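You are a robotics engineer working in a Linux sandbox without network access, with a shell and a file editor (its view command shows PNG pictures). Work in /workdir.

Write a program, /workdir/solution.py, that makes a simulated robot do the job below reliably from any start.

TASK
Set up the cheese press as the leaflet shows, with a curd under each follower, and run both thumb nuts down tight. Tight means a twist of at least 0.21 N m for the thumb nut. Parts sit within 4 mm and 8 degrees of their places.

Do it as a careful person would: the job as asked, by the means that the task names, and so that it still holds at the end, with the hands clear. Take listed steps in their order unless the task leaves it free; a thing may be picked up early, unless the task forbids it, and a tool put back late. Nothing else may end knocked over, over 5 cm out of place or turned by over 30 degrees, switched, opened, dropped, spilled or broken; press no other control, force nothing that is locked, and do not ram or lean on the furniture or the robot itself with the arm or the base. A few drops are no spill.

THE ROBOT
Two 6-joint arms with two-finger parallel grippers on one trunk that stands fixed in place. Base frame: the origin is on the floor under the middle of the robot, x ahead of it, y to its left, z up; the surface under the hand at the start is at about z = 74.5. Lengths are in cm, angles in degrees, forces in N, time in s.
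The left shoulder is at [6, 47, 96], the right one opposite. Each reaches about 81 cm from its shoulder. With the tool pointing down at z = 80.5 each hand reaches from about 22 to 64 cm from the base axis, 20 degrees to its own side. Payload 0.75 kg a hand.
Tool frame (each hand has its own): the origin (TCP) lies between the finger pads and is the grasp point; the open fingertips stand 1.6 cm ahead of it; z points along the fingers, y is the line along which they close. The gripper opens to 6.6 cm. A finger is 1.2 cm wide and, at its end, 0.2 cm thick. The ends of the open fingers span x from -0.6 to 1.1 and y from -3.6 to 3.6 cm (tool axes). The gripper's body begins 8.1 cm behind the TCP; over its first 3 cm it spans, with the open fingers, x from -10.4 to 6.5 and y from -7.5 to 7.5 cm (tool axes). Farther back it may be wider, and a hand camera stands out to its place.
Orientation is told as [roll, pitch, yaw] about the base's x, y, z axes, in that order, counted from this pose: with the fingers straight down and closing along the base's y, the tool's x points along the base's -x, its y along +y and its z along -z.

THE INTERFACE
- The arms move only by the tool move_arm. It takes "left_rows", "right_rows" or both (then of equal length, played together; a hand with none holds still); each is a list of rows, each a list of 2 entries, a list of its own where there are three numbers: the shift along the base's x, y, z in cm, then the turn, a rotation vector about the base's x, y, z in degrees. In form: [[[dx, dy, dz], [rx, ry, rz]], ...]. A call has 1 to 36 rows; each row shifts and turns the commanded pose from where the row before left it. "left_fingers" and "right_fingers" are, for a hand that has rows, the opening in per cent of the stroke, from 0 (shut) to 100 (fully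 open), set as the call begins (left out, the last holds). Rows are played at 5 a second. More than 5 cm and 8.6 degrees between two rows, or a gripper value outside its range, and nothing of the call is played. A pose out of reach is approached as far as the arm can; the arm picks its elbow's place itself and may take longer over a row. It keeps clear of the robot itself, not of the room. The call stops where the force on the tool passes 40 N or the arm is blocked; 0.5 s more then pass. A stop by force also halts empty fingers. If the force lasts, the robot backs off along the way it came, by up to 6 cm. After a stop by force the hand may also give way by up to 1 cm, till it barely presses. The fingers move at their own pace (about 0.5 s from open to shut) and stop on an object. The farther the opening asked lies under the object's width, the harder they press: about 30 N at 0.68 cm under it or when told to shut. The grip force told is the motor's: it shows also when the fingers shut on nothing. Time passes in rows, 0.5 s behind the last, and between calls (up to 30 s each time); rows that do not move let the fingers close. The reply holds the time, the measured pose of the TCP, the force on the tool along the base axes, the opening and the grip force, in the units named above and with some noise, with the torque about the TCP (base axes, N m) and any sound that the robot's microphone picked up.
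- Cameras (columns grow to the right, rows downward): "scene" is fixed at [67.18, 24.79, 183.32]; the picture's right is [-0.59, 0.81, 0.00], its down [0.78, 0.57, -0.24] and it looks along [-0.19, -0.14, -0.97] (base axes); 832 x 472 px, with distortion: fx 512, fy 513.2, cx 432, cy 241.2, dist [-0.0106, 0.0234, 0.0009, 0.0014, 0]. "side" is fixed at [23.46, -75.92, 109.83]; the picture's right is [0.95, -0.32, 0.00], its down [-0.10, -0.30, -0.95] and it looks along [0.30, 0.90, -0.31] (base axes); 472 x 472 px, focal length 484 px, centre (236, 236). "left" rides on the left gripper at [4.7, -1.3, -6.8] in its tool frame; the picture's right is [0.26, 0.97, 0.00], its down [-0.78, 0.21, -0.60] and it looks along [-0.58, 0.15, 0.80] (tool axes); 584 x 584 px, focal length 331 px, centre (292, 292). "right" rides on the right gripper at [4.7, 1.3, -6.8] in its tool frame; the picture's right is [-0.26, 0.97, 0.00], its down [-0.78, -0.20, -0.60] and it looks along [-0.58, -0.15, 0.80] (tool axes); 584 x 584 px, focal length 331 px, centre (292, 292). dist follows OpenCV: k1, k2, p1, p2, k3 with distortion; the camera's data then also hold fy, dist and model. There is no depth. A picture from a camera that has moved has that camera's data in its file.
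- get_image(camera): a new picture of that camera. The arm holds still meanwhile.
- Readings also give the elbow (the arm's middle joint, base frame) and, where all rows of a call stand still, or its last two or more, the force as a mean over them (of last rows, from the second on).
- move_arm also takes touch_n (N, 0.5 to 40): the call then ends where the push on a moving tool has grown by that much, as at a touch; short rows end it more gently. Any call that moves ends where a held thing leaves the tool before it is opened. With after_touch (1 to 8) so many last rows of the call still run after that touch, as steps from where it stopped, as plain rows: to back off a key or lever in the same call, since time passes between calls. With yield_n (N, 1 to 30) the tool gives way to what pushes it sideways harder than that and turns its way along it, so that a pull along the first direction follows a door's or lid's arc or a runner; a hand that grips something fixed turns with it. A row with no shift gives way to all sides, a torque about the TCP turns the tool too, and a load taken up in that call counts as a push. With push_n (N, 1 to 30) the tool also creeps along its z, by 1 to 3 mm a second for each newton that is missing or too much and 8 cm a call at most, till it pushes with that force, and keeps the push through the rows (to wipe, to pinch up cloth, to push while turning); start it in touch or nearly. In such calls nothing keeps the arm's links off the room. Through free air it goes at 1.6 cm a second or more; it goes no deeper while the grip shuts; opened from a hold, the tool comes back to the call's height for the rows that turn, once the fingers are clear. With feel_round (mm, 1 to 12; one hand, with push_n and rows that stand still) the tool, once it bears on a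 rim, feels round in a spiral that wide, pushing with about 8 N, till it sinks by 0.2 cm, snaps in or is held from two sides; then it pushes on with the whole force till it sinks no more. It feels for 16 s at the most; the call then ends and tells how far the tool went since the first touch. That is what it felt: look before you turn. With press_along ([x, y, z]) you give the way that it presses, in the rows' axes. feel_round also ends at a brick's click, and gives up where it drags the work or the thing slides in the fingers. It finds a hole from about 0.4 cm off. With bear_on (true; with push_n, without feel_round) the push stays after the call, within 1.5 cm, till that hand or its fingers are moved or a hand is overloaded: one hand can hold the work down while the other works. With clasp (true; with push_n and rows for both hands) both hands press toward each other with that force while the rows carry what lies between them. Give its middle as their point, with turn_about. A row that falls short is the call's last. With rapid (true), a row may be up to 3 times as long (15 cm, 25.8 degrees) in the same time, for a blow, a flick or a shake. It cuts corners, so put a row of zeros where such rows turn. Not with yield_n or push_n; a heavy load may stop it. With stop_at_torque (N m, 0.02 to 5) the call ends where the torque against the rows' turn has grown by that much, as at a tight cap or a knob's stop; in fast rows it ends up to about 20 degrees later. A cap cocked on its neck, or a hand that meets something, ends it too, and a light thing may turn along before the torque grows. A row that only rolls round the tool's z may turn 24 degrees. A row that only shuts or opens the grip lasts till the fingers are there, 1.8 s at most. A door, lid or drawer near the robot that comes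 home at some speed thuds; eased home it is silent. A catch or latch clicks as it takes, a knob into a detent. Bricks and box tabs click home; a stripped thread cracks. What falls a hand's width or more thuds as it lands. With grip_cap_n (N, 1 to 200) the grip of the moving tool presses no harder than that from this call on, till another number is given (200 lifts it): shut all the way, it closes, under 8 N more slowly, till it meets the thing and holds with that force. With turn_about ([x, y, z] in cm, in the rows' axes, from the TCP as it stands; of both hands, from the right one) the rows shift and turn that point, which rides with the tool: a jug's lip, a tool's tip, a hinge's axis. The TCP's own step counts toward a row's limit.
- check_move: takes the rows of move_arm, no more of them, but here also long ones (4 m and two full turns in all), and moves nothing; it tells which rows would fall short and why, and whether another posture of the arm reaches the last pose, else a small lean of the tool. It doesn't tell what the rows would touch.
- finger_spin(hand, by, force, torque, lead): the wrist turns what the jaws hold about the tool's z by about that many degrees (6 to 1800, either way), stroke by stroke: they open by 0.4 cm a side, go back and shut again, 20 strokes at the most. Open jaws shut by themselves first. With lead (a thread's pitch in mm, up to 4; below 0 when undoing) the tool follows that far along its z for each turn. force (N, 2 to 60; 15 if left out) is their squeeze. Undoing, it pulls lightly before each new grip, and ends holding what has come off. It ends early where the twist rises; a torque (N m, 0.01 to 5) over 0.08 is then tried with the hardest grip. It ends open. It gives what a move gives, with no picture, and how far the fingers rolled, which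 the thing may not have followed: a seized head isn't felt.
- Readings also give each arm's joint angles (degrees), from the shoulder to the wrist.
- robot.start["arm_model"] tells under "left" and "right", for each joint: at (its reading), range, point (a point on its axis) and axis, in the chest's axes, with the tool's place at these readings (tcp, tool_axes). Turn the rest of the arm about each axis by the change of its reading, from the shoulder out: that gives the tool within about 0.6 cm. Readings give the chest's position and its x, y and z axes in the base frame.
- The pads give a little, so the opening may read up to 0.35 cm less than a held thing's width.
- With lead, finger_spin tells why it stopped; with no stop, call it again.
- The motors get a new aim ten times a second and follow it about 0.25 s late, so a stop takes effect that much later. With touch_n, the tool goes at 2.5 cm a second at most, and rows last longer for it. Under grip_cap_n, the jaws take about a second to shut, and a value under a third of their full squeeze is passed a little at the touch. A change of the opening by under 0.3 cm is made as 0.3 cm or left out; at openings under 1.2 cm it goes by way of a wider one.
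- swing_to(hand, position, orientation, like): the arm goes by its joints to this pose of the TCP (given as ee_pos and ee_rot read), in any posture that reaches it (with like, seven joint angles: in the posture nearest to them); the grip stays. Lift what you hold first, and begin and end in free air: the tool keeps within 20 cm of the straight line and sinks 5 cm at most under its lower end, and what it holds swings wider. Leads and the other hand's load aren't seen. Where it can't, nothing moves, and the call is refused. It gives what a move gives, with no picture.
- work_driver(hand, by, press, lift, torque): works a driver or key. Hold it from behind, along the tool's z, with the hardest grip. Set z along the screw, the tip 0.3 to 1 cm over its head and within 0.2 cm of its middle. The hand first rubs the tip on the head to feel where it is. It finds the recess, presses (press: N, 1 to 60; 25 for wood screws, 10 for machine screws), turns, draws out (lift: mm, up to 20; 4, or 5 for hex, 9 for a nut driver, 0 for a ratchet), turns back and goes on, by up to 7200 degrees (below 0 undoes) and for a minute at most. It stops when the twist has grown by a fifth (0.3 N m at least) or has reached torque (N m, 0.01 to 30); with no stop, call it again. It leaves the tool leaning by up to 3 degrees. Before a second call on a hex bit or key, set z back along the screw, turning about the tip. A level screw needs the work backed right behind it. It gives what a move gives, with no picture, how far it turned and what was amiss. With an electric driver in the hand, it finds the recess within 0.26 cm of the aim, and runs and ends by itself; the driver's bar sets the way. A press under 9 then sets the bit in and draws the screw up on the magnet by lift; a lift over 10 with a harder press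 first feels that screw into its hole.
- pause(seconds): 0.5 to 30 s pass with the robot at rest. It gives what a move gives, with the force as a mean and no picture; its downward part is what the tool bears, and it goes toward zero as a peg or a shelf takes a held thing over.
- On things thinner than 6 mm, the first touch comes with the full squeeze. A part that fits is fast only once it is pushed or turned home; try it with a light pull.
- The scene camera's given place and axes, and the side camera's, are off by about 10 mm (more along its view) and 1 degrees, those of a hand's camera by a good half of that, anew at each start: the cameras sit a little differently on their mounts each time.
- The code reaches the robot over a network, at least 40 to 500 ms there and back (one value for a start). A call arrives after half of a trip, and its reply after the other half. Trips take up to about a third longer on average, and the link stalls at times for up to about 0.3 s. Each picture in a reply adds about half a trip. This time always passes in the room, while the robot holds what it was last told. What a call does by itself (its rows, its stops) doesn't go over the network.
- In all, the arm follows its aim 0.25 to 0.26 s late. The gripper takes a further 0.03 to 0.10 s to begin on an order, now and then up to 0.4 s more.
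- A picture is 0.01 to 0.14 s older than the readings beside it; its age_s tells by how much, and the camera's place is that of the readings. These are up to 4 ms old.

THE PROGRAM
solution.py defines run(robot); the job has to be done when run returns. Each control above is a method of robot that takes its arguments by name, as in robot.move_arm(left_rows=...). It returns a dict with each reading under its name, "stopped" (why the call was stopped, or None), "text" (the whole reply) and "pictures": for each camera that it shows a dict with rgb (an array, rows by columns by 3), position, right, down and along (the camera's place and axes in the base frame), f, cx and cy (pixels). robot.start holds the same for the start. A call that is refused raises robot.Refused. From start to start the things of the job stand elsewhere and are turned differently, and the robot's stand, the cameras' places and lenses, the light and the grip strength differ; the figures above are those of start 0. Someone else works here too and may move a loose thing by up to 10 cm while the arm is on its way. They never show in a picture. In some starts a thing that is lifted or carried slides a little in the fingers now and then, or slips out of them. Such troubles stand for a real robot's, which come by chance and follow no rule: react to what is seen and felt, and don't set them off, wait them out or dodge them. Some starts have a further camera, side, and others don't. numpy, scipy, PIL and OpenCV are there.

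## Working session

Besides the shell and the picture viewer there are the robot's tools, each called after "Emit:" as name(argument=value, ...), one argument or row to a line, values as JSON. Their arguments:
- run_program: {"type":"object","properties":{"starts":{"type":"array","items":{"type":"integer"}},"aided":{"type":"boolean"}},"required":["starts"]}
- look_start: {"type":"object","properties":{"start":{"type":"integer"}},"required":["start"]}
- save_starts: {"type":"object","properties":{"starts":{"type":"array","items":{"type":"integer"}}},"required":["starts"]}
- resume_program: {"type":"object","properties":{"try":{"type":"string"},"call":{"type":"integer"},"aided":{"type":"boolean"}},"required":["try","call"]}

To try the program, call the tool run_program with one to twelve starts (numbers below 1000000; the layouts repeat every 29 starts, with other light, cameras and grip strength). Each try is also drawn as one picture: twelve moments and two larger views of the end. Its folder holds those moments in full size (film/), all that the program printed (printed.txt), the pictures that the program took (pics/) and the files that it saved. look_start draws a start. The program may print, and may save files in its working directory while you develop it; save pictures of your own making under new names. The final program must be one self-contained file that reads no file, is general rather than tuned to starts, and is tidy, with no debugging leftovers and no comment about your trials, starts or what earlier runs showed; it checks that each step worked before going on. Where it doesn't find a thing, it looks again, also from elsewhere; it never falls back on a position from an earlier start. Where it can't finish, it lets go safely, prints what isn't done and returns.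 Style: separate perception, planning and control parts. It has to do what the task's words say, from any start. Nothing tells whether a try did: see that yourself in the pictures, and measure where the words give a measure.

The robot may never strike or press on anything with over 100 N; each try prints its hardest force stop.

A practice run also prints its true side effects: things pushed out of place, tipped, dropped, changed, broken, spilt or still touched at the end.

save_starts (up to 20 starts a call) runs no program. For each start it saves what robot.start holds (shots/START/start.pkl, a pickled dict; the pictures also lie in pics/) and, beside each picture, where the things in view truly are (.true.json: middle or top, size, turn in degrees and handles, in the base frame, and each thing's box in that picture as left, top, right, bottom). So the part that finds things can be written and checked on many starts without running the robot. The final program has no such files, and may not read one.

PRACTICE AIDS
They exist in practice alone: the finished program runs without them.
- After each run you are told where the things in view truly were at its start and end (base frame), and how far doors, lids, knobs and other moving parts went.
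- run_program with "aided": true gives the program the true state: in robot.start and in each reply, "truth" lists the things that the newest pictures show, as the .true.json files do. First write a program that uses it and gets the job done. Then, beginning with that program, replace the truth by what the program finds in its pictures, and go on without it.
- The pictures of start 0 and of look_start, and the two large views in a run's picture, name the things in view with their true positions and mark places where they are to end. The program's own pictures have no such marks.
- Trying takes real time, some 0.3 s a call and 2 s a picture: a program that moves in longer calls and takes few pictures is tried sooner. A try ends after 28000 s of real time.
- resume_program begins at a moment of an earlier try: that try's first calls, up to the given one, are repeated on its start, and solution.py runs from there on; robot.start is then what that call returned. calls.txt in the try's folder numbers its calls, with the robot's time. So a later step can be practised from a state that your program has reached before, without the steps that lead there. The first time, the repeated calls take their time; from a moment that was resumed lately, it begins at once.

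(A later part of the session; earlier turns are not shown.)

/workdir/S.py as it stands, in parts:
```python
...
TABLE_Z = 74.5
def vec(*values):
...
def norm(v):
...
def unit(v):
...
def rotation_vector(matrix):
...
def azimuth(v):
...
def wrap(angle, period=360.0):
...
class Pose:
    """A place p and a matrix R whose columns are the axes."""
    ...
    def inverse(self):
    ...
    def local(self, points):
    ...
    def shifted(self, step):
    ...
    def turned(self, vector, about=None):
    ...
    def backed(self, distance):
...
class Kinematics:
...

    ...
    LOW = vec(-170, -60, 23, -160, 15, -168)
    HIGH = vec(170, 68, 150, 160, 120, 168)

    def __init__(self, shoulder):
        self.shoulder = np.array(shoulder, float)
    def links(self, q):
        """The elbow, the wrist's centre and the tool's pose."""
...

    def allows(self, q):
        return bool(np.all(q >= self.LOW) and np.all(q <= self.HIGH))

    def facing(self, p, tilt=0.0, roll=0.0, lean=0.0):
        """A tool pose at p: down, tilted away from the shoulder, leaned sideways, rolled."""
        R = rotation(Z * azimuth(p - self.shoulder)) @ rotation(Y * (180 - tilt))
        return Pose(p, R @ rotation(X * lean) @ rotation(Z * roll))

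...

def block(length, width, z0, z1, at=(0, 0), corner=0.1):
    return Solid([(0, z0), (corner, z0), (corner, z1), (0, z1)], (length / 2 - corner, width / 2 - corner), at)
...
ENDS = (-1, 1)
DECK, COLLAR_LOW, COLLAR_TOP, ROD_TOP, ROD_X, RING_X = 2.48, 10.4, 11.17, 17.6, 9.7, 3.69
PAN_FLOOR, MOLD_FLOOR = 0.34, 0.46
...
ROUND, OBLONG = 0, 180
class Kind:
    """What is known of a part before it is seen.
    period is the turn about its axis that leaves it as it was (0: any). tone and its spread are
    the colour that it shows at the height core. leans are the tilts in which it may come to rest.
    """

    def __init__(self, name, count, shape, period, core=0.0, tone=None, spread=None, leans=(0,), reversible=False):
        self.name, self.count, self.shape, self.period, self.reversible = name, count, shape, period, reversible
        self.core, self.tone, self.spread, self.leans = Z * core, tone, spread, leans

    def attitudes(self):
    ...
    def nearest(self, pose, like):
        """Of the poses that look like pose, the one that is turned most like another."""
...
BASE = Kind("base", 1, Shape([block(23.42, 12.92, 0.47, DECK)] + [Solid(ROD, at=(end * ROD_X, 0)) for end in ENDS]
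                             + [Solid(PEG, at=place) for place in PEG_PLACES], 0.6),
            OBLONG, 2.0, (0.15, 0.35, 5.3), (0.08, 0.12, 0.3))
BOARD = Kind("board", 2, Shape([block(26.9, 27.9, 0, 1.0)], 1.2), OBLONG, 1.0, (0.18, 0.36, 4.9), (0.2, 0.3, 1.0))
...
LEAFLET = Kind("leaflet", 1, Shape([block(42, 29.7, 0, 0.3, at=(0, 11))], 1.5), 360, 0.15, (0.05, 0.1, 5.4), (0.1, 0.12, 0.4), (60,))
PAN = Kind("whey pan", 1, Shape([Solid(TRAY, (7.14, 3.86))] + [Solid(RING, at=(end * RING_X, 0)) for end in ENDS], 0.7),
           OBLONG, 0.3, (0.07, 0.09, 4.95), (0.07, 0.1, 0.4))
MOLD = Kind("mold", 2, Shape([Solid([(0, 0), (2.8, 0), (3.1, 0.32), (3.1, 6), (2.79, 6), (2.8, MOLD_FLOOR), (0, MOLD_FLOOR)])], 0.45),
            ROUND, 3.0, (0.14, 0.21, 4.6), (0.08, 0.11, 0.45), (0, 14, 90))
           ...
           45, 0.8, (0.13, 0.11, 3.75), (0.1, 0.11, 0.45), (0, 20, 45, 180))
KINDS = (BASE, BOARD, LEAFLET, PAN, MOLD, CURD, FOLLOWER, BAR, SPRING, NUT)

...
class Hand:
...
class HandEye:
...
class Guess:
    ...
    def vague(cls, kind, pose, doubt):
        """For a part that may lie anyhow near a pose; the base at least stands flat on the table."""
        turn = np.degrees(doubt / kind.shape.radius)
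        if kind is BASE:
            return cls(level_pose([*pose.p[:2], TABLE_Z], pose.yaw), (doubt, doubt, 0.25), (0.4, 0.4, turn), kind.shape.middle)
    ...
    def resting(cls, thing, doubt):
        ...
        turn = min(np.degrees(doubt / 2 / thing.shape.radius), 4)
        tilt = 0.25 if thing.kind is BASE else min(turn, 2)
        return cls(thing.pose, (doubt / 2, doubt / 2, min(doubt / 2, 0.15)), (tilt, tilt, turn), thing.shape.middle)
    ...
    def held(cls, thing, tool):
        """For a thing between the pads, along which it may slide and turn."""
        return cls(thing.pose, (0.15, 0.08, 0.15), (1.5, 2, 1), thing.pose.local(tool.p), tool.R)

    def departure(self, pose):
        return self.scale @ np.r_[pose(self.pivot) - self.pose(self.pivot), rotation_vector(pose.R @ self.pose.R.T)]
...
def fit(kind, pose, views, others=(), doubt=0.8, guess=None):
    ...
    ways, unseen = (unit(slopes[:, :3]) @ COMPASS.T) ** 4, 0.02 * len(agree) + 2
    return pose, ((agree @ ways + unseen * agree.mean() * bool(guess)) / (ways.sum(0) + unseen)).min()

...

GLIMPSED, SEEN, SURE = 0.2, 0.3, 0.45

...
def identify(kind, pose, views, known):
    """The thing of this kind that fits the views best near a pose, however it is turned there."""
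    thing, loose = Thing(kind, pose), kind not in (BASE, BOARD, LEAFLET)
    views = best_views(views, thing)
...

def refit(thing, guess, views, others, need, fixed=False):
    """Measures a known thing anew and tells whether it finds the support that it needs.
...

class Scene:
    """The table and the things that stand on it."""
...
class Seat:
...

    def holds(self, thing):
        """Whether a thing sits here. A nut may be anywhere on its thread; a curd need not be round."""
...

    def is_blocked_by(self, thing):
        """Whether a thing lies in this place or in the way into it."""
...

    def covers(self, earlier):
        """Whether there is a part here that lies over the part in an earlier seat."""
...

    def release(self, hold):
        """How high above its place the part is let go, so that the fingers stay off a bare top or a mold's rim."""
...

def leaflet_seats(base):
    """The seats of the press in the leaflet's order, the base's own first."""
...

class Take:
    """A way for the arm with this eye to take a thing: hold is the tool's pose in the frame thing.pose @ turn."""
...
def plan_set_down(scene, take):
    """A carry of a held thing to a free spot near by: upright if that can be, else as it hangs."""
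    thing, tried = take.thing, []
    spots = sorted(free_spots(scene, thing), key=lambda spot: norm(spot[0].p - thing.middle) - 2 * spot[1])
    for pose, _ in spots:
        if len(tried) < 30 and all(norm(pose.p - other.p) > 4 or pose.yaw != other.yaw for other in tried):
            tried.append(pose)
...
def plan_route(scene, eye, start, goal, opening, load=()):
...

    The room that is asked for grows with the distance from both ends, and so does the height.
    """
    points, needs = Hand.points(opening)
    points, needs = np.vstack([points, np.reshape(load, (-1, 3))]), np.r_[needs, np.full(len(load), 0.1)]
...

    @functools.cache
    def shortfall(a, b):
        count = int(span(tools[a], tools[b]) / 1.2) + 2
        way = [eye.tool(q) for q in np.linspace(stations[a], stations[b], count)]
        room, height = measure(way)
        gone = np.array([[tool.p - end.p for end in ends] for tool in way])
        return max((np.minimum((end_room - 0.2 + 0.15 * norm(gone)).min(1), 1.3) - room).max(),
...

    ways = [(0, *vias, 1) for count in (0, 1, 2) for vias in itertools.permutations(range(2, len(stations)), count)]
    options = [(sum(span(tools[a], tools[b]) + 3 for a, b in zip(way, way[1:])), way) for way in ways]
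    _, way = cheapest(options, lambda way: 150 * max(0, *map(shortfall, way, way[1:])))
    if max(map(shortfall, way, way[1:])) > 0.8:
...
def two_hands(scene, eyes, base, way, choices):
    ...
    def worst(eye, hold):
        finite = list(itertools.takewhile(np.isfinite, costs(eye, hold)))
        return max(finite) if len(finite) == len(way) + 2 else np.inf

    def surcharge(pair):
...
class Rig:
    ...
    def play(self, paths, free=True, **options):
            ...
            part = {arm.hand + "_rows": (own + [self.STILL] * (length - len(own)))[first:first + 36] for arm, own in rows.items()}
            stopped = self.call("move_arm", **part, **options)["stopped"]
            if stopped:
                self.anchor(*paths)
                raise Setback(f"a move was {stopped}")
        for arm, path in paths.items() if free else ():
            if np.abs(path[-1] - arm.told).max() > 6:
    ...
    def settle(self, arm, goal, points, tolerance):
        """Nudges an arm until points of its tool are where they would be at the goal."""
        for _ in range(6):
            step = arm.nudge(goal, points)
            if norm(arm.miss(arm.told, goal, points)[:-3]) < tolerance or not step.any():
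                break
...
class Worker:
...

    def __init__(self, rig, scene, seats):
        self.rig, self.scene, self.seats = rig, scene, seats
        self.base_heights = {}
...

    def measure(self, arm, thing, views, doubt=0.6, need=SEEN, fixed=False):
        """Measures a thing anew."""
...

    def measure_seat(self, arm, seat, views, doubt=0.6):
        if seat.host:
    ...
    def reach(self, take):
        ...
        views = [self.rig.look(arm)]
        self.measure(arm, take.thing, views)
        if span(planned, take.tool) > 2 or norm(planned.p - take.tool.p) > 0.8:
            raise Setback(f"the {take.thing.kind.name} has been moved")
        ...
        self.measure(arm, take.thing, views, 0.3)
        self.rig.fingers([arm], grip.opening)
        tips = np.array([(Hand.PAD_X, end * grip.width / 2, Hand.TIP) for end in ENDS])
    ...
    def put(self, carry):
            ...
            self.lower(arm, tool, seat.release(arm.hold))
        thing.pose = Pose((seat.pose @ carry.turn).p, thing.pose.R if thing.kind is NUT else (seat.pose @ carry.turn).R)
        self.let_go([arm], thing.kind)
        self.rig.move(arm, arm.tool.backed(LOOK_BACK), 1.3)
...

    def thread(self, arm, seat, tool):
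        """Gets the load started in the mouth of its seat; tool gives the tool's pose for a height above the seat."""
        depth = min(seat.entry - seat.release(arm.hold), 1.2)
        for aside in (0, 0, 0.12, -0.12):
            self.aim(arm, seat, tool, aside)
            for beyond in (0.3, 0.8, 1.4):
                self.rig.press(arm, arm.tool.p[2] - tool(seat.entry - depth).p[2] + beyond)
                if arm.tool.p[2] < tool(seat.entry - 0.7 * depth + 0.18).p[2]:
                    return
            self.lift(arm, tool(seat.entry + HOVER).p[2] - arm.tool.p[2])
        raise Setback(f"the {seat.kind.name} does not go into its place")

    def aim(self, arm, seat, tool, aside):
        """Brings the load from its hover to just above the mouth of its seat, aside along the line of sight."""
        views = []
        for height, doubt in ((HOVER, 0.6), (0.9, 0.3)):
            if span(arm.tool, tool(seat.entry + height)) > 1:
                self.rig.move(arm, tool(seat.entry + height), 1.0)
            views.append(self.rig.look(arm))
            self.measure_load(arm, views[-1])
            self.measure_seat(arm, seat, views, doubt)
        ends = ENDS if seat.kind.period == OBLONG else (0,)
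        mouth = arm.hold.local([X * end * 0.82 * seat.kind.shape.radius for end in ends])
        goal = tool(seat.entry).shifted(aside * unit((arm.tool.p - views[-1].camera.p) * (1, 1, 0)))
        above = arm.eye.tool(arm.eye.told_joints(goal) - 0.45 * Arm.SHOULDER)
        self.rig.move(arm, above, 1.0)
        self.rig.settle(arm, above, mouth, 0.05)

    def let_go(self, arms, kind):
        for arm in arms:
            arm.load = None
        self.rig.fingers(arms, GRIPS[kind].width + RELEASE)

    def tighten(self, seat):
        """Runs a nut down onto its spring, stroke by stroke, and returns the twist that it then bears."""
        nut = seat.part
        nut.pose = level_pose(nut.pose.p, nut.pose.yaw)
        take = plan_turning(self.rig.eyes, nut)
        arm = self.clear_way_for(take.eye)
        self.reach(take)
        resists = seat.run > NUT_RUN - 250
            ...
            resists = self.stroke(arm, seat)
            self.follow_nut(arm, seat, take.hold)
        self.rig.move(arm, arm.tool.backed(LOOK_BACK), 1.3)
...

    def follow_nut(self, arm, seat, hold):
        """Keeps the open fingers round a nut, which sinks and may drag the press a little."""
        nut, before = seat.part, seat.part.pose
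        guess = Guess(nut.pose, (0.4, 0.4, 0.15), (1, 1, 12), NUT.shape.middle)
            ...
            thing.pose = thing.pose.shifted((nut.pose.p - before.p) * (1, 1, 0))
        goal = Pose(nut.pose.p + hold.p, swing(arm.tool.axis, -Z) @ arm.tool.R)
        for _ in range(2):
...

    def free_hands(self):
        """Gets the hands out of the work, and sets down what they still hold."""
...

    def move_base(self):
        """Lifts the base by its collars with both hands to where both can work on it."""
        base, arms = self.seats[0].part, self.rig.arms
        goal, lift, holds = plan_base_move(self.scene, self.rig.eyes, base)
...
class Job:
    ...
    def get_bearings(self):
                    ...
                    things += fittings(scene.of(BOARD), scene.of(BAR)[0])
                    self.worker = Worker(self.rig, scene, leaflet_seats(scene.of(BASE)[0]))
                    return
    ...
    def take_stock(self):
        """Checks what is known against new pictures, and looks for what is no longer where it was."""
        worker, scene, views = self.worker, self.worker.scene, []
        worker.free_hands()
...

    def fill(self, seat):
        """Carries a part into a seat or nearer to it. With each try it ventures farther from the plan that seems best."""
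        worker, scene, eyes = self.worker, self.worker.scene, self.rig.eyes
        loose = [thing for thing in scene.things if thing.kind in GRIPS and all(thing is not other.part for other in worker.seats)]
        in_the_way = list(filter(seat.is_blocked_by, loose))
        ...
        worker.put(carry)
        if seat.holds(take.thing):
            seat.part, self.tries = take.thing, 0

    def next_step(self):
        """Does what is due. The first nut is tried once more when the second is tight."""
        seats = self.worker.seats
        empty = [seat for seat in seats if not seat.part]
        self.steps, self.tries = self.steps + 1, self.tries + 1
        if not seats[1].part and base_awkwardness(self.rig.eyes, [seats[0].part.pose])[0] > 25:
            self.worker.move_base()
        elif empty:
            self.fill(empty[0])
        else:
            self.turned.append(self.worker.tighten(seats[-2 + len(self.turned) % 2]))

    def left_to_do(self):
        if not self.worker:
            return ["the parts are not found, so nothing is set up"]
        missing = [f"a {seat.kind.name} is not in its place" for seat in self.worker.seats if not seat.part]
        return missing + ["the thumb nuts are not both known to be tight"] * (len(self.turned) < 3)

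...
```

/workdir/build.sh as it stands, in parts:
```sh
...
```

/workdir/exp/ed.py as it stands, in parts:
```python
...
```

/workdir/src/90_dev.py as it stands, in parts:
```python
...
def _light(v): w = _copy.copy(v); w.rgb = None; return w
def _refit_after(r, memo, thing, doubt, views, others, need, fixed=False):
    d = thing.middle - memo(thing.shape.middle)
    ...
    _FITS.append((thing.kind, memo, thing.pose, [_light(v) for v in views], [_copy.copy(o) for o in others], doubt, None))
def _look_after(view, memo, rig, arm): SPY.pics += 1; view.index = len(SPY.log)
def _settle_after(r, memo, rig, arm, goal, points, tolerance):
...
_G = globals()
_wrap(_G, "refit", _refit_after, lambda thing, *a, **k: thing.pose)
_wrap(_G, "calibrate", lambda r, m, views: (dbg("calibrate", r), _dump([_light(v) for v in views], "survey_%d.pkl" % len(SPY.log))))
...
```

```bash
cd /workdir; cp -r src src_028; cp S.py S028.py; PYTHONPATH=exp python - <<'E'
from ed import *
# ---------- geometry
sub('00','''    def allows(self, q):
        return bool(np.all(q >= self.LOW) and np.all(q <= self.HIGH))
''','''    def allows(self, q):
        """Whether the joints are within their ranges and the hand is clear of the trunk."""
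        if np.any(q < self.LOW) or np.any(q > self.HIGH):
            return False
        _, wrist, tool = self.links(q)
        return all(x > np.interp(z, *self.TRUNK) for x, _, z in (wrist, (wrist + tool.p) / 2))
''')
sub('00','''    HIGH = vec(170, 68, 150, 160, 120, 168)
''','''    HIGH = vec(170, 68, 150, 160, 120, 168)
    TRUNK = (84, 93, 100), (26.2, 22.9, 18.5)
''')
sub('10','''def block(length''','''class Assembly:
    """The shape of several things together, in the frame of the first, which is the largest."""

    def __init__(self, things):
        self.members = [(thing.shape, things[0].pose.inverse() @ thing.pose) for thing in things]
        self.height, self.middle, self.radius = things[0].shape.height, things[0].shape.middle, things[0].shape.radius
        self.skin = np.vstack([pose(shape.skin) for shape, pose in self.members])

    def distance(self, points):
        return np.min([shape.distance(pose.local(points)) for shape, pose in self.members], axis=0)

    def edges(self, eye):
        found = [(pose, *shape.edges(pose.local(eye))) for shape, pose in self.members]
        return np.vstack([pose(points) for pose, points, _ in found]), np.vstack([tangents @ pose.R.T for pose, _, tangents in found])


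def block(length''')
sub('10','''    the colour that it shows at the height core. leans are the tilts in which it may come to rest.
    """

    def __init__(self, name, count, shape, period, core=0.0, tone=None, spread=None, leans=(0,), reversible=False):
        self.name, self.count, self.shape, self.period, self.reversible = name, count, shape, period, reversible
        self.core, self.tone, self.spread, self.leans = Z * core, tone, spread, leans
''','''    the colour that it shows at the height core. leans are the tilts in which it may come to rest;
    a flat one always stands flat on the table.
    """

    def __init__(self, name, count, shape, period, core=0.0, tone=0, spread=99, leans=(0,), reversible=False, flat=False):
        self.name, self.count, self.shape, self.period, self.reversible = name, count, shape, period, reversible
        self.core, self.tone, self.spread, self.leans, self.flat = Z * core, tone, spread, leans, flat
''')
sub('10','''OBLONG, 2.0, (0.15, 0.35, 5.3), (0.08, 0.12, 0.3))''','''OBLONG, 2.0, (0.15, 0.35, 5.3), (0.08, 0.12, 0.3), flat=True)''')
sub('10','''KINDS = (BASE, BOARD, LEAFLET, PAN, MOLD, CURD, FOLLOWER, BAR, SPRING, NUT)''','''PARTS = (PAN, MOLD, CURD, FOLLOWER, BAR, SPRING, NUT)
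KINDS = (BASE, BOARD, LEAFLET, *PARTS)''')
# ---------- fit
sub('25','''        """For a part that may lie anyhow near a pose; the base at least stands flat on the table."""
        turn = np.degrees(doubt / kind.shape.radius)
        if kind is BASE:''','''        """For a part that may lie anyhow near a pose."""
        turn = np.degrees(doubt / kind.shape.radius)
        if kind.flat:''')
sub('25','''0.25 if thing.kind is BASE else''','''0.25 if thing.kind.flat else''')
between('25','''        """For a thing between the pads''','''    def departure''','''        """For a thing between the pads, along which it may slide and turn. They also square a pan's wall and a nut's lobes."""
        across = tool.R[:, 1]
        along = unit(np.cross(across, thing.pose.axis))
        turn = (5 if thing.kind is PAN else 1.5, 2, 8 if thing.kind is NUT else 1)
        return cls(thing.pose, (0.15, 0.08, 0.15), turn, thing.pose.local(tool.p), np.c_[along, across, np.cross(along, across)])

    def variants(self):
        """Poses round the expected one, each off in one way."""
        changes = 1.5 * np.linalg.inv(self.scale).T
        return [self.pose.turned(change[3:], self.pose(self.pivot)).shifted(change[:3]) for change in (*changes, *-changes)]

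''')
sub('25','''    return pose, ((agree @ ways + unseen * agree.mean() * bool(guess)) / (ways.sum(0) + unseen)).min()''',
'''    support = ((agree @ ways + unseen * agree.mean() * bool(guess)) / (ways.sum(0) + unseen)).min()
    return pose, support * min(len(agree) / 20, 1)''')
# ---------- search
sub('30','GLIMPSED, SEEN, SURE = 0.2, 0.3, 0.45','GLIMPSED, SEEN, SURE, PLAIN = 0.2, 0.3, 0.45, 0.55')
sub('30','kind not in (BASE, BOARD, LEAFLET)','kind in PARTS')
between('30','def refit(',None,'''def candidates(kind, guess, views, others, fixed):
    """Fits of a known part. Unless it is fixed in the press, it is also sought in poses that the guess does not expect."""
    fits = [polish(kind, guess.pose, views, others, guess.doubt, 3, guess)]
    if fits[0][1] < PLAIN:
        fits += [fit(kind, pose, views, others, guess.doubt / 2, guess) for pose in guess.variants()]
    if not fixed:
        pose = kind.nearest(polish(kind, guess.pose, views, others, 0.7, 3)[0], guess.pose)
        fits.append(fit(kind, pose, views, others, 0.05, Guess(pose, 0.1, 1, guess.pivot)))
    return fits


def refit(kind, guess, views, others, need, fixed=False):
    """The pose of a known part as the views show it, or None if none finds the support that it needs."""
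    fits = [(pose, support, guess.surprise(pose)) for pose, support in candidates(kind, guess, views, others, fixed)]
    worth = {pose: support - surprise for pose, support, surprise in fits if support > need + 0.4 * surprise}
    return max(worth, key=worth.get, default=None)


def confirm(thing, views, things, need):
    """A thing's pose if it is about where it was, else None."""
    others = [other for other in things if other is not thing]
    return refit(thing.kind, Guess.resting(thing, 0.6), best_views(views, thing), others, need)


def find_press_again(scene, press, views, relief):
    """Measures the base and what is seated on it as one, wherever they are now. Tells whether they are found."""
    whole = Thing(Kind("press", 1, Assembly(press.parts()), OBLONG, flat=True), press.base.pose)
    others = scene.without(*press.parts()).things
    pose = confirm(whole, views, others, SEEN)
    for found in [] if pose else search(whole.kind, 1, views, relief, others):
        pose = BASE.nearest(found.pose, whole.pose)
    if pose:
        press.move_to(pose)
    return bool(pose)


def review(scene, press, views, relief, need):
    """Brings the parts in the scene and in the press up to date with the views.

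    What has been seated counts as seated till it is seen somewhere else.
    """
    for thing in [thing for thing in scene.without(*press.parts()).things if thing.kind in PARTS]:
        thing.pose = confirm(thing, views, scene.things, need)
        if not thing.pose:
            scene.things.remove(thing)
    for kind in scene.lacks():
        scene.things += search(kind, kind.count - len(scene.of(kind)), views, relief, scene.things)
    for seat in filter(press.shows, reversed(press.seats)):
        pose = confirm(seat.part, views, scene.things, SURE)
        for found in [] if pose else search(seat.kind, 1, views, relief, scene.things):
            pose = found.pose if found.support > PLAIN else None
        if pose and not seat.holds(pose):
            seat.part.pose, seat.part = pose, None
    for seat in itertools.takewhile(lambda seat: seat.host.part, press.vacant()):
        if seat.kind in scene.lacks() and (pose := confirm(Thing(seat.kind, seat.pose), views, scene.things, need)):
            scene.things.append(Thing(seat.kind, pose))
        seat.part = next((thing for thing in scene.of(seat.kind) if seat.holds(thing.pose)), None)
''')
# ---------- planning
sub('40','''class Scene:''','''class Surprise(Setback):
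    """A thing has been seen, but not where the plan has it."""


class Scene:''')
between('40','    def holds(self, thing):','    def is_blocked_by','''    def holds(self, pose):
        """Whether a part at a pose sits here. A nut may be anywhere on its thread; a curd need not be round."""
        pose, slack = self.kind.nearest(pose, self.pose), 3 if self.kind is CURD else 1
        off = self.pose.local(pose(self.kind.shape.middle)) - self.kind.shape.middle
        turn = abs(wrap(pose.yaw - self.pose.yaw)) if self.kind.period == OBLONG else 0
        height = max(off[2], -off[2] - NUT_TRAVEL * (self.kind is NUT))
        return norm(off[:2]) < 0.8 and max(height / 0.45, pose.tilt / 6, turn / 6) < slack

''')
between('40','    def covers(self, earlier):','    def release','')
between('40','def leaflet_seats(base):','class Take:','''class Press:
    """The base, and the seats of the other parts in the leaflet's order."""

    def __init__(self, base):
        def pair(kind, x, z, entry, **options):
            return [Seat(kind, stand, Pose((end * x, 0, z)), entry, **options) for end in ENDS]

        stand = Seat(BASE, None, base.pose, 0)
        stand.part = self.base = base
        curd_top = MOLD_FLOOR + CURD.shape.height
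        knob_top = DECK + PAN_FLOOR + curd_top + FOLLOWER.shape.height
        bar_top = knob_top + BAR.shape.height
        molds = pair(MOLD, RING_X, DECK + PAN_FLOOR, 0.9)
        self.seats = [Seat(PAN, stand, Pose(Z * DECK), 0.92),
                      *molds,
                      *[Seat(CURD, mold, Pose(Z * MOLD_FLOOR), MOLD.shape.height - MOLD_FLOOR) for mold in molds],
                      *[Seat(FOLLOWER, mold, Pose(Z * curd_top), MOLD.shape.height - curd_top) for mold in molds],
                      Seat(BAR, stand, Pose(Z * knob_top), ROD_TOP - knob_top),
                      *pair(SPRING, ROD_X, bar_top, ROD_TOP - bar_top),
                      *pair(NUT, ROD_X, ROD_TOP - 0.45, 0.45, lean=6)]

    def parts(self):
        return [self.base] + [seat.part for seat in self.seats if seat.part]

    def vacant(self):
        return [seat for seat in self.seats if not seat.part]

    def shows(self, seat):
        """Whether a seat holds a part with no other over it."""
        later = [other for other in self.seats[self.seats.index(seat) + 1:] if other.part]
        return seat.part and all(norm((other.pose.p - seat.pose.p)[:2]) > max(other.kind.shape.radius, seat.kind.shape.radius) for other in later)

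    def move_to(self, pose):
        """Gives the base a new pose; what is seated goes along."""
        motion = pose @ self.base.pose.inverse()
        for part in self.parts():
            part.pose = motion @ part.pose

    def drag(self, rod, to):
        """Moves the press as a push does that takes a point of one rod to another place: it pivots about the other rod."""
        pivot = 2 * self.base.pose.p - rod
        turn = wrap(azimuth(to - pivot) - azimuth(rod - pivot))
        self.move_to(self.base.pose.turned(Z * turn, rod).shifted((to - rod) * (1, 1, 0)))


''')
sub('40','''    thing, tried = take.thing, []
    spots = sorted(free_spots(scene, thing), key=lambda spot: norm(spot[0].p - thing.middle) - 2 * spot[1])
    for pose, _ in spots:
        if len(tried) < 30 and''','''    thing, tried = take.thing, []
    spots = [spot for spot in free_spots(scene, thing) if 40 < norm((spot[0].p - take.eye.kinematics.shoulder)[:2]) < 58]
    for pose, _ in sorted(spots, key=lambda spot: norm(spot[0].p - thing.middle) - 2 * spot[1]):
        if len(tried) < 50 and''')
sub('40','''    The room that is asked for grows with the distance from both ends, and so does the height.
''','''    The room that is asked for grows with the distance from both ends, and so does the height.
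    A load is carried no higher than need be.
''')
sub('40','''    ways = [(0, *vias, 1)''','''    @functools.cache
    def length(a, b):
        height = (tools[a].p[2] + tools[b].p[2]) / 2 - TABLE_Z
        return 3 + span(tools[a], tools[b]) * (1 + 0.06 * height * bool(len(load)))

    ways = [(0, *vias, 1)''')
sub('40','''[(sum(span(tools[a], tools[b]) + 3 for a, b in zip(way, way[1:])), way) for way in ways]''','''[(sum(map(length, way, way[1:])), way) for way in ways]''')
sub('40','lambda way: 150 * max(0,','lambda way: 250 * max(0,')
sub('45','''        return max(finite) if len(finite) == len(way) + 2 else np.inf
''','''        if len(finite) < len(way) + 2 or np.abs(np.diff([eye.told_joints(pose @ hold)[5] for pose in way])).max() > 120:
            return np.inf
        return max(finite)
''')
# ---------- control
sub('50','''            stopped = self.call("move_arm", **part, **options)["stopped"]
            if stopped:
                self.anchor(*paths)
                raise Setback(f"a move was {stopped}")
''','''            reply = self.call("move_arm", **part, **options)
            if reply["stopped"] or any("out of reach" in name for name in reply):
                self.anchor(*paths)
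                raise Setback(f"a move was {reply['stopped'] or 'out of reach'}")
''')
sub('50','''        for _ in range(6):
            step = arm.nudge(goal, points)
            if norm(arm.miss(arm.told, goal, points)[:-3]) < tolerance or not step.any():''','''        for leniency in np.linspace(1, 1.6, 12):
            step = arm.nudge(goal, points)
            if norm(arm.miss(arm.told, goal, points)[:-3]) < leniency * tolerance or not step.any():''')
# ---------- skills
sub('60','''    def __init__(self, rig, scene, seats):
        self.rig, self.scene, self.seats = rig, scene, seats''','''    def __init__(self, rig, scene, press):
        self.rig, self.scene, self.press = rig, scene, press''')
between('60','    def measure(self, arm','    def measure_seat','''    def sight(self, arm, thing, views, guess, need, fixed=False):
        """The pose in which an arm's views show a thing."""
        kind = SQUEEZED_CURD if thing is arm.load and thing.kind is CURD else thing.kind
        pose = refit(kind, guess, views, self.surroundings(arm, thing).things, need, fixed)
        if not pose:
            raise Setback(f"the {kind.name} is not {'in the fingers' if thing is arm.load else 'where it was'}")
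        return pose

    def measure(self, arm, thing, views, doubt=0.6, need=SEEN, fixed=False):
        thing.pose = self.sight(arm, thing, views, Guess.resting(thing, doubt), need, fixed)

    def measure_base(self, arm, views, doubt=0.6, need=GLIMPSED):
        """Measures the base anew. Each arm has it at a slightly different height, and starts from its own."""
        press, base = self.press, self.press.base
        press.move_to(Pose([*base.pose.p[:2], self.base_heights.get(arm, base.pose.p[2])], base.pose.R))
        press.move_to(self.sight(arm, base, views, Guess.resting(base, doubt), need))
        self.base_heights[arm] = base.pose.p[2]

    def measure_load(self, arm, view):
        """Sees how the load lies in the fingers."""
        arm.load.pose = self.sight(arm, arm.load, [view], Guess.held(arm.load, arm.tool), GLIMPSED)
        arm.hold = arm.load.pose.inverse() @ arm.tool

''')
between('60','''        self.measure(arm, take.thing, views)
        if span(planned''','''        self.rig.fingers([arm], grip.opening)''','''        if take.thing in self.press.parts():
            self.measure_base(arm, views)
        self.measure(arm, take.thing, views)
        if span(planned, take.tool) > 2 or norm(planned.p - take.tool.p) > 0.8:
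            raise Surprise(f"the {take.thing.kind.name} has been moved")
        self.rig.move(arm, take.tool.backed(3.0))
        views.append(self.rig.look(arm))
        self.measure(arm, take.thing, views, 0.3)
        self.sight(arm, take.thing, views[1:], Guess.resting(take.thing, 0.3), GLIMPSED, fixed=True)
''')
sub('60','''        thing.pose = Pose((seat.pose @ carry.turn).p, thing.pose.R if thing.kind is NUT else (seat.pose @ carry.turn).R)
''','''        rest = seat.pose @ carry.turn
        if not seat.host:
            rest = rest.shifted((thing.middle - rest(thing.shape.middle)) * (1, 1, 0))
        thing.pose = Pose(rest.p, thing.pose.R if seat.host and thing.kind is NUT else rest.R)
''')
between('60','    def thread(self','    def let_go','''    def thread(self, arm, seat, tool):
        """Gets the load started in the mouth of its seat; tool gives the tool's pose for a height above the seat."""
        def enters(beyond):
            self.rig.press(arm, arm.tool.p[2] - tool(seat.entry - depth).p[2] + beyond)
            return is_in()

        def is_in():
            return arm.tool.p[2] < tool(seat.entry - 0.7 * depth + 0.18).p[2]

        depth = min(seat.entry - seat.release(arm.hold), 1.2)
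        for aside in (0, 0, 0.12, -0.12):
            self.aim(arm, seat, tool, aside)
            if enters(0.3):
                return
            if enters(0.8):
                self.measure_load(arm, self.rig.look(arm))
                if is_in() and norm((arm.load.middle - seat.pose.p)[:2]) < 0.7:
                    return
            self.lift(arm, tool(seat.entry + HOVER).p[2] - arm.tool.p[2])
        raise Setback(f"the {seat.kind.name} does not go into its place")

    def aim(self, arm, seat, tool, aside):
        """Brings the load from its hover to just above the mouth of its seat, aside along the line of sight.

        The bar hides the rods from the camera, so it is first held beside them.
        """
        views, stations = [], [(HOVER, 0, 0.6), (0.9, 0, 0.3)]
        beside = -4.5 * np.sign(arm.eye.mount.p[1]) * unit(arm.tool.R[:, 1] * (1, 1, 0))
        if seat.kind is BAR and np.isfinite(strain(arm.eye, arm.tool.shifted(beside))):
            stations.insert(0, (HOVER, beside, 0.6))
        for height, shift, doubt in stations:
            goal = tool(seat.entry + height).shifted(shift)
            if span(arm.tool, goal) > 1:
                self.rig.move(arm, goal, 1.0)
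            views.append(self.rig.look(arm))
            self.measure_load(arm, views[-1])
            self.measure_seat(arm, seat, views, doubt)
        ends = ENDS if seat.kind.period == OBLONG else (0,)
        mouth = arm.hold.local([X * end * 0.82 * seat.kind.shape.radius for end in ends])
        goal = tool(seat.entry).shifted(aside * unit((arm.tool.p - views[-1].camera.p) * (1, 1, 0)))
        above = arm.eye.tool(arm.eye.told_joints(goal) - 0.45 * Arm.SHOULDER)
        self.rig.move(arm, above, 1.0)
        self.rig.settle(arm, above, mouth, 0.05)

''')
between('60','''        nut, before = seat.part, seat.part.pose''','''        goal = Pose(nut.pose.p + hold.p''','''        guess = Guess(nut.pose, (0.4, 0.45, 0.15), (1, 1, 12), NUT.shape.middle, arm.tool.R)
        seen = self.sight(arm, nut, [self.rig.look(arm)], guess, GLIMPSED, fixed=True)
        self.press.drag(nut.pose.p, seen.p)
        nut.pose = seen
''')
sub('60','def follow_nut(self, arm, seat, hold):','def follow_nut(self, arm, nut, hold):')
sub('60','self.follow_nut(arm, seat, take.hold)','self.follow_nut(arm, nut, take.hold)')
between('60','    def free_hands(self):','    def move_base','''    def withdraw(self, arm):
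        """Opens a hand that stands among the things, and backs it out."""
        def hemmed_in():
            return self.surroundings(arm).clearance(arm.tool(Hand.points(arm.opening)[0])).min() < 2.5

        if hemmed_in():
            self.rig.fingers([arm], arm.opening + RELEASE)
        for _ in range(3):
            if hemmed_in() and np.isfinite(strain(arm.eye, arm.tool.backed(3))):
                self.rig.move(arm, arm.tool.backed(3), 1.0, free=False)

    def free_hands(self):
        """Gets the hands out of the work, and sets down what they still hold."""
        for arm in self.rig.arms:
            if arm.load and self.grips(arm, arm.load.kind):
                self.lift_clear(arm)
                self.put(plan_set_down(self.scene, Take(0, arm.eye, arm.load, Pose(), arm.hold, 0)))
            self.scene.things, arm.load = self.scene.without(arm.load).things, None
            self.withdraw(arm)
        for arm in self.rig.arms:
            self.park(arm)
        self.rig.fingers(self.rig.arms, Hand.OPEN)

''')
sub('60','base, arms = self.seats[0].part, self.rig.arms','base, arms = self.press.base, self.rig.arms')
# ---------- job
sub('70','leaflet_seats(scene.of(BASE)[0])','Press(scene.of(BASE)[0])')
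between('70','''        worker, scene, views = self.worker, self.worker.scene, []''','    def fill','''        scene, press, views = self.worker.scene, self.worker.press, []
        self.worker.free_hands()
        for need in (SURE, SEEN, GLIMPSED):
            views += self.survey()
            relief = Relief(views)
            if find_press_again(scene, press, views, relief):
                review(scene, press, views, relief, need)
                if not scene.lacks():
                    return
        raise Setback(f"a {(scene.lacks() or [BASE])[0].name} is not to be seen")

''')
sub('70','''[thing for thing in scene.things if thing.kind in GRIPS and all(thing is not other.part for other in worker.seats)]''','''[thing for thing in scene.without(*worker.press.parts()).things if thing.kind in PARTS]''')
sub('70','seat.holds(take.thing)','seat.holds(take.thing.pose)')
between('70','    def next_step','    def left_to_do','''    def next_step(self):
        """Does what is due. The first nut is tried once more when the second is tight."""
        worker, press = self.worker, self.worker.press
        self.steps, self.tries = self.steps + 1, self.tries + 1
        try:
            if press.parts() == [press.base] and base_awkwardness(self.rig.eyes, [press.base.pose])[0] > 25:
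                worker.move_base()
            elif press.vacant():
                self.turned = []
                self.fill(press.vacant()[0])
            else:
                self.turned.append(worker.tighten(press.seats[-2 + len(self.turned) % 2]))
        except Surprise:
            for arm in self.rig.arms:
                worker.withdraw(arm)

''')
sub('70','''for seat in self.worker.seats if not seat.part]''','''for seat in self.worker.press.vacant()]''')
# ---------- harness
between('90','def _refit_after','def _look_after','''_CAND = []
def _refit_after(r, memo, kind, guess, views, others, need, fixed=False):
    pose = r or guess.pose; m = kind.shape.middle
    sup = max([s for p, s in _CAND if p is r] or [s for p, s in _CAND]); k = [p is r for p, s in _CAND].index(True) if r else -1
    dbg("    fit#%d %-9s n%d sup %.2f k%d/%d moved %s turned %s tilt %.1f at %s%s" % (len(_FITS), kind.name, len(views), sup, k, len(_CAND), pose(m) - guess.pose(m), rotation_vector(pose.R @ guess.pose.R.T).round(1), pose.tilt, pose(m), "" if r else " FAILED"))
    _FITS.append((kind, guess.pose, pose, [_light(v) for v in views], [_copy.copy(o) for o in others], guess, (need, fixed)))
''')
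sub('90','''_wrap(_G, "refit", _refit_after, lambda thing, *a, **k: thing.pose)''','''_wrap(_G, "candidates", lambda r, *a: _CAND.__setitem__(slice(None), r))
_wrap(_G, "refit", _refit_after)''')
E
./build.sh dev; grep -n "seats\b" src/[0-7]*.py | head -30; python -m pyflakes S.py 2>/dev/null | head; cat exp/sv.py; head -30 exp/ds.py
```

```text
2340 solution.py
src/30_search.py:264:    for seat in filter(press.shows, reversed(press.seats)):
src/40_planning.py:154:    """The base, and the seats of the other parts in the leaflet's order."""
src/40_planning.py:166:        self.seats = [Seat(PAN, stand, Pose(Z * DECK), 0.92),
src/40_planning.py:175:        return [self.base] + [seat.part for seat in self.seats if seat.part]
src/40_planning.py:178:        return [seat for seat in self.seats if not seat.part]
src/40_planning.py:182:        later = [other for other in self.seats[self.seats.index(seat) + 1:] if other.part]
src/70_job.py:87:                self.turned.append(worker.tighten(press.seats[-2 + len(self.turned) % 2]))
from rp import *
def survey(r,k=0):
    f=sorted(glob.glob(rdir(r)+'/survey_*.pkl'),key=lambda f:int(f.split('_')[-1][:-4]))[k]
    return [fill(r,v) for v in unp(f)]
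def true_things(r):
    s=int(rdir(r).split('start')[-1]); st,log=pickle.load(open(rdir(r)+'/log.pkl','rb')); out={}
    for rep in [st]+[c[2] for c in log[:41]]:
        for t in rep.get('truth') or []:
            n=t['name']
            if n in SH: out[(n,tuple(np.round(t.get('centre',t.get('middle')),0)))]=t
    return list(out.values())
if __name__=='__main__':
    r=sys.argv[1]; V=survey(r); T=true_things(r)
    t=[t for t in T if t['name']=='press bar'][0]; print(t)
    th=Thing(BAR,tpose(t)); B=best_views(V,th)
    for s in (0,):
        p,sup=fit(BAR,th.pose,B,[],0.7); print(p.p,p.tilt,sup); p,sup=polish(BAR,p,B,[]); print(p.p,p.tilt,sup)
    sheet([overlay(v,Thing(BAR,p),size=496) for v in B],3)
import sys,pickle,time; sys.path.insert(0,'/workdir')
from S import *
from tr import truth
np.set_printoptions(precision=2,suppress=True,linewidth=200)
def load(d):
    sh=pickle.load(open(d+'/shots.pkl','rb')); er=pickle.load(open(d+'/errors.pkl','rb'))
    eyes=[HandEye(Kinematics((6,y,96)),None) for y in (47,-47)]
    for e,x in zip(eyes,er): e.errors=x; e.stand=Pose(er[2],er[3])
    V=[]
    for s in sh:
        e=eyes[int(s[0])]; e.told_mount=e.told_mount or e.kinematics.pose(s[1]).inverse()@told_camera(s[2]); v=View(s[2],e,s[3] if len(s)>3 else 6.6)
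        v.tag=s[4] if len(s)>4 else 'survey'; v.hand=HANDS[int(s[0])]
        if len(s)>5: v.right=eyes[1].tool(s[5])
        V.append(v)
    return V
def sheet(ims,cols,out='/workdir/v/a.png'):
    h=max(i.shape[0] for i in ims); w=max(i.shape[1] for i in ims); cols=min(cols,len(ims)); rows=(len(ims)+cols-1)//cols
    m=np.zeros((rows*h,cols*w,3),np.uint8)
    for k,i in enumerate(ims): m[k//cols*h:k//cols*h+i.shape[0],k%cols*w:k%cols*w+i.shape[1]]=i
    cv2.imwrite(out,m[...,::-1])
def crop(v,p,rad,size=300,pts=(),cols=None):
    c=v.project(np.array(p,float)); r=rad*v.f[0]/norm(v.camera.p-p); s=size/2/r
    M=np.array([[-s,0,size/2+s*c[0]],[0,-s,size/2+s*c[1]]])
    im=cv2.warpAffine(v.rgb,M,(size,size),flags=cv2.INTER_CUBIC)
    for k,q in enumerate(pts):
        q=M@[*q,1]; cv2.circle(im,(int(q[0]*16),int(q[1]*16)),16,(255,0,0) if cols is None else tuple(int(x) for x in cols[k]),-1,cv2.LINE_AA,4)
    return im
SH={'whey pan':PAN,'cheese mold':MOLD,'press spring':SPRING,'cheese curd':CURD,'follower':FOLLOWER,'thumb nut':NUT,'press bar':BAR,'cheese press base':BASE,'first cheese press parts board':BOARD,'second cheese press parts board':BOARD}
def tpose(t): return level_pose(vec(*t['centre'])-Z*t['size'][2]/2,t['yaw'])
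def overlay(v,th,rad=None,size=310,others=(),at=None):
```

```bash
cd /workdir; export OMP_NUM_THREADS=1; cat > exp/a1.py <<'E'
from rp import *
import re
for d in sorted(glob.glob('/workdir/runs/028_*')):
    F=fits(d); L={}; ctx=None
    for l in open(d+'/dev.txt'):
        if 'REACH' in l: ctx='reach'
        if 'width' in l or 'roll' in l and 'REACH' not in l and 'PUT' not in l: ctx=None
        m=re.search(r'fit#(\d+) .* n(\d) sup ([\d.]+)',l)
        if m: L[int(m.group(1))]=(int(m.group(2)),float(m.group(3)),'FAILED' in l,ctx)
    for i,(n,sup,failed,ctx) in L.items():
        if n==6: continue
        second=ctx=='reach' and n==2
        if sup>0.45 and not second: continue
        kind,p0,p1,V,others,g,_=get(d,i,F); t0=time.time()
        if second:
            c=candidates(kind,Guess.resting(Thing(kind,p1),0.3),V[1:],others,True); s=max(x[1] for x in c)
            if s<0.4: print(d[-7:],i,kind.name,'newest alone %.2f (both %.2f)'%(s,sup))
            if sup>0.45: continue
        held=abs(g.doubt-0.3)<1e-6 and abs(norm(g.scale[1])-1/0.08)<1e-3
        fixed=abs(g.doubt-0.8)<1e-6 and kind is NUT
        if held: g=Guess.held(Thing(kind,p0),V[0].tool)
        if fixed: g=Guess(p0,(0.4,0.45,0.15),(1,1,12),NUT.shape.middle,V[0].tool.R)
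        c=candidates(kind,g,V,others,fixed); ok=[(s-g.surprise(p),k) for k,(p,s) in enumerate(c) if s>0.2+0.4*g.surprise(p)]
        if ok:
            k=max(ok)[1]; p,s=c[k]; m=kind.shape.middle
            if failed or norm(p(m)-p1(m))>0.12 or s<0.28: print(d[-7:],i,kind.name,'held'*held+'nutfix'*fixed,'old %.2f%s new %.2f k%d'%(sup,'F'*failed,s,k),p(m)-p1(m),rotation_vector(p.R@p1.R.T).round(0),'%.1fs'%(time.time()-t0))
        else: print(d[-7:],i,kind.name,'held'*held,'old %.2f%s NEW FAILS %.2f'%(sup,'F'*failed,max(x[1] for x in c)))
E
time python exp/a1.py
```

```text
Traceback (most recent call last):
  File "/workdir/exp/a1.py", line 26, in <module>
    if failed or norm(p(m)-p1(m))>0.12 or s<0.28: print(d[-7:],i,kind.name,'held'*held+'nutfix'*fixed,'old %.2f%s new %.2f k%d'%(sup,'F'*failed,s,k),p(m)-p1(m),rotation_vector(p.R@p1.R.T).round(0),'%.1fs'%(time.time()-t0))
                                                                           ~~~~~~^~~~~
TypeError: can't multiply sequence by non-int of type 'numpy.bool'

real	0m7.623s
user	0m7.157s
sys	0m0.195s
```

```bash
cd /workdir; export OMP_NUM_THREADS=1; sed -i "s/held=abs(\(.*\)$/held=bool(abs(\1)/; s/fixed=abs(\(.*\)$/fixed=bool(abs(\1)/" exp/a1.py; time python exp/a1.py
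```

```text
start10 151 thumb nut nutfix old 0.13F new 0.41 k7 [-0.48  0.08 -0.01] [ 0. -0.  4.] 0.3s
start11 46 curd newest alone 0.01 (both 0.30)
start11 46 curd  old 0.30F new 0.30 k0 [0. 0. 0.] [ 0. -0.  0.] 1.0s
start11 60 curd held old 0.24 new 0.24 k0 [ 0.  0. -0.] [ 0. -0. -0.] 0.5s
start11 149 thumb nut  old 0.05F NEW FAILS 0.18
start12 10 base  old 0.40 new 0.40 k2 [-0.09 -0.12  0.15] [ 0.  0. -1.] 0.5s
start12 46 curd newest alone 0.32 (both 0.45)
start12 47 curd held old 0.24 new 0.24 k0 [ 0.  0. -0.] [ 0.  0. -0.] 0.5s
start12 70 follower newest alone 0.38 (both 0.38)
start12 118 thumb nut newest alone 0.37 (both 0.38)
start12 119 thumb nut held old 0.27 new 0.26 k2 [ 0. -0. -0.] [ 0. -0.  0.] 0.4s
start12 136 thumb nut  old 0.13F NEW FAILS 0.12
start12 137 base  old 0.10F NEW FAILS 0.14
start12 138 thumb nut  old 0.08F NEW FAILS 0.18
start12 139 thumb nut  old 0.07F NEW FAILS 0.11
start12 140 spring  old 0.06F NEW FAILS 0.23
start12 141 spring  old 0.04F NEW FAILS 0.06
start12 142 bar  old 0.24F new 0.24 k3 [0.07 0.01 0.02] [-0.  0.  1.] 1.5s
start12 143 follower  old 0.07F NEW FAILS 0.11
start12 144 follower  old 0.04F NEW FAILS 0.19
start12 145 curd  old 0.09F NEW FAILS 0.18
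start12 146 curd  old 0.05F NEW FAILS 0.16
start12 147 mold  old 0.08F NEW FAILS 0.21
start12 148 mold  old 0.06F NEW FAILS 0.10
start12 149 whey pan  old 0.10F NEW FAILS 0.13
start12 150 whey pan  old 0.09F NEW FAILS 0.16
start12 151 mold  old 0.06F NEW FAILS 0.12
start12 152 mold  old 0.08F NEW FAILS 0.15
start12 161 base  old 0.07F NEW FAILS 0.13
start12 162 whey pan  old 0.09F NEW FAILS 0.18
start12 163 mold  old 0.07F NEW FAILS 0.20
start12 164 mold  old 0.10F NEW FAILS 0.18
start12 175 mold  old 0.08F NEW FAILS 0.16
start12 176 mold  old 0.13F NEW FAILS 0.14
start12 186 whey pan  old 0.12F NEW FAILS 0.16
start12 187 mold  old 0.08F NEW FAILS 0.16
start12 188 mold  old 0.11F NEW FAILS 0.14
start13 14 base  old 0.45 new 0.23 k4 [ 0.  0. -0.] [-0. -0. -0.] 0.4s
start13 18 base  old 0.43 new 0.22 k10 [-0. -0.  0.] [0. 0. 0.] 0.4s
start13 43 base  old 0.43 new 0.22 k0 [0. 0. 0.] [0. 0. 0.] 0.4s
start13 145 thumb nut  old 0.00F NEW FAILS 0.01
start13 179 thumb nut  old 0.14F NEW FAILS 0.14
start14 35 curd held old 0.26 new 0.26 k0 [ 0.  0. -0.] [ 0. -0. -0.] 0.5s
start14 110 thumb nut held old 0.23 NEW FAILS 0.23
start14 164 spring  old 0.22F new 0.22 k0 [0.08 0.04 0.02] [-0. -0. -0.] 1.4s
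start14 165 spring  old 0.16F NEW FAILS 0.25
start14 178 spring  old 0.39F new 0.39 k1 [0.11 0.13 0.01] [-0. -0. -0.] 1.5s
start15 9 whey pan held old 0.42 new 0.59 k0 [ 0.02 -0.13  0.3 ] [-1. -3.  0.] 0.4s
start15 64 base  old 0.25 new 0.26 k9 [ 0.  0. -0.] [0. 0. 0.] 1.3s
start15 109 spring  old 0.17F NEW FAILS 0.29
start15 113 spring  old 0.06F NEW FAILS 0.17
_start2 104 base  old 0.07F NEW FAILS 0.11
_start2 105 bar  old 0.08F NEW FAILS 0.19
_start5 8 whey pan held old 0.40 new 0.51 k0 [ 0.   -0.03  0.29] [-4.  0. -0.] 0.7s
_start5 21 whey pan  old 0.04F NEW FAILS 0.05
_start5 60 whey pan  old 0.04F NEW FAILS 0.06
_start5 138 whey pan  old 0.04F NEW FAILS 0.05
_start6 138 thumb nut nutfix old 0.15F new 0.53 k8 [-0.53 -0.19 -0.01] [-0. -0. -2.] 0.3s
_start7 8 whey pan held old 0.42 new 0.61 k0 [0.02 0.01 0.27] [ 0. -3.  1.] 0.9s
_start8 8 whey pan held old 0.38 new 0.45 k0 [ 0.18 -0.06  0.3 ] [-3.  1.  1.] 0.6s
_start8 35 curd held old 0.20 new 0.20 k2 [-0. -0. -0.] [-0. -0. -0.] 0.5s
_start8 151 thumb nut nutfix old 0.09F new 0.39 k8 [-0.61 -0.12  0.01] [-0. -0. -1.] 0.3s
_start8 155 spring  old 0.27F new 0.27 k6 [-0.03  0.09  0.05] [-0. -0.  0.] 1.1s
_start8 156 spring  old 0.26F new 0.26 k3 [-0.02  0.04  0.07] [ 0. -0.  0.] 1.2s
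_start8 173 thumb nut held old 0.23 new 0.22 k6 [ 0.  0. -0.] [-0. -0. -1.] 0.4s
_start8 174 base  old 0.20 new 0.21 k1 [-0.  0. -0.] [ 0. -0. -0.] 0.9s
_start8 176 base  old 0.18F NEW FAILS 0.21
_start8 177 base  old 0.07F NEW FAILS 0.09
_start8 178 thumb nut  old 0.13F NEW FAILS 0.27
_start8 179 spring  old 0.11F new 0.33 k13 [-1.31 -0.83 -1.59] [14. 36. -1.] 1.5s
_start8 181 bar  old 0.17F NEW FAILS 0.19
_start8 182 follower  old 0.10F NEW FAILS 0.25
_start8 183 follower  old 0.08F NEW FAILS 0.11
_start8 184 curd  old 0.10F NEW FAILS 0.11
_start8 185 curd  old 0.06F NEW FAILS 0.11
_start8 186 mold  old 0.09F NEW FAILS 0.14
_start8 187 mold  old 0.06F NEW FAILS 0.07
_start8 188 whey pan  old 0.06F NEW FAILS 0.08
_start8 190 mold  old 0.09F NEW FAILS 0.17
_start9 25 whey pan held old 0.29 new 0.33 k10 [ 0.14 -0.13  0.29] [-3. -1.  1.] 0.5s
_start9 26 whey pan held old 0.16F new 0.32 k10 [-0.17 -0.06  0.4 ] [0. 5. 0.] 0.5s
_start9 51 mold newest alone 0.02 (both 0.43)
_start9 97 curd held old 0.25 new 0.25 k2 [ 0.  0. -0.] [-0. -0.  0.] 0.6s
_start9 98 curd held old 0.37 new 0.28 k0 [ 0.16 -0.04 -0.23] [-1.  2.  0.] 0.7s
_start9 132 bar newest alone 0.37 (both 0.37)
_start9 173 thumb nut held old 0.15F new 0.39 k13 [-0.06 -0.04  0.02] [ 16. -12.   9.] 0.5s
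real	3m51.630s
user	3m46.887s
sys	0m1.226s
```

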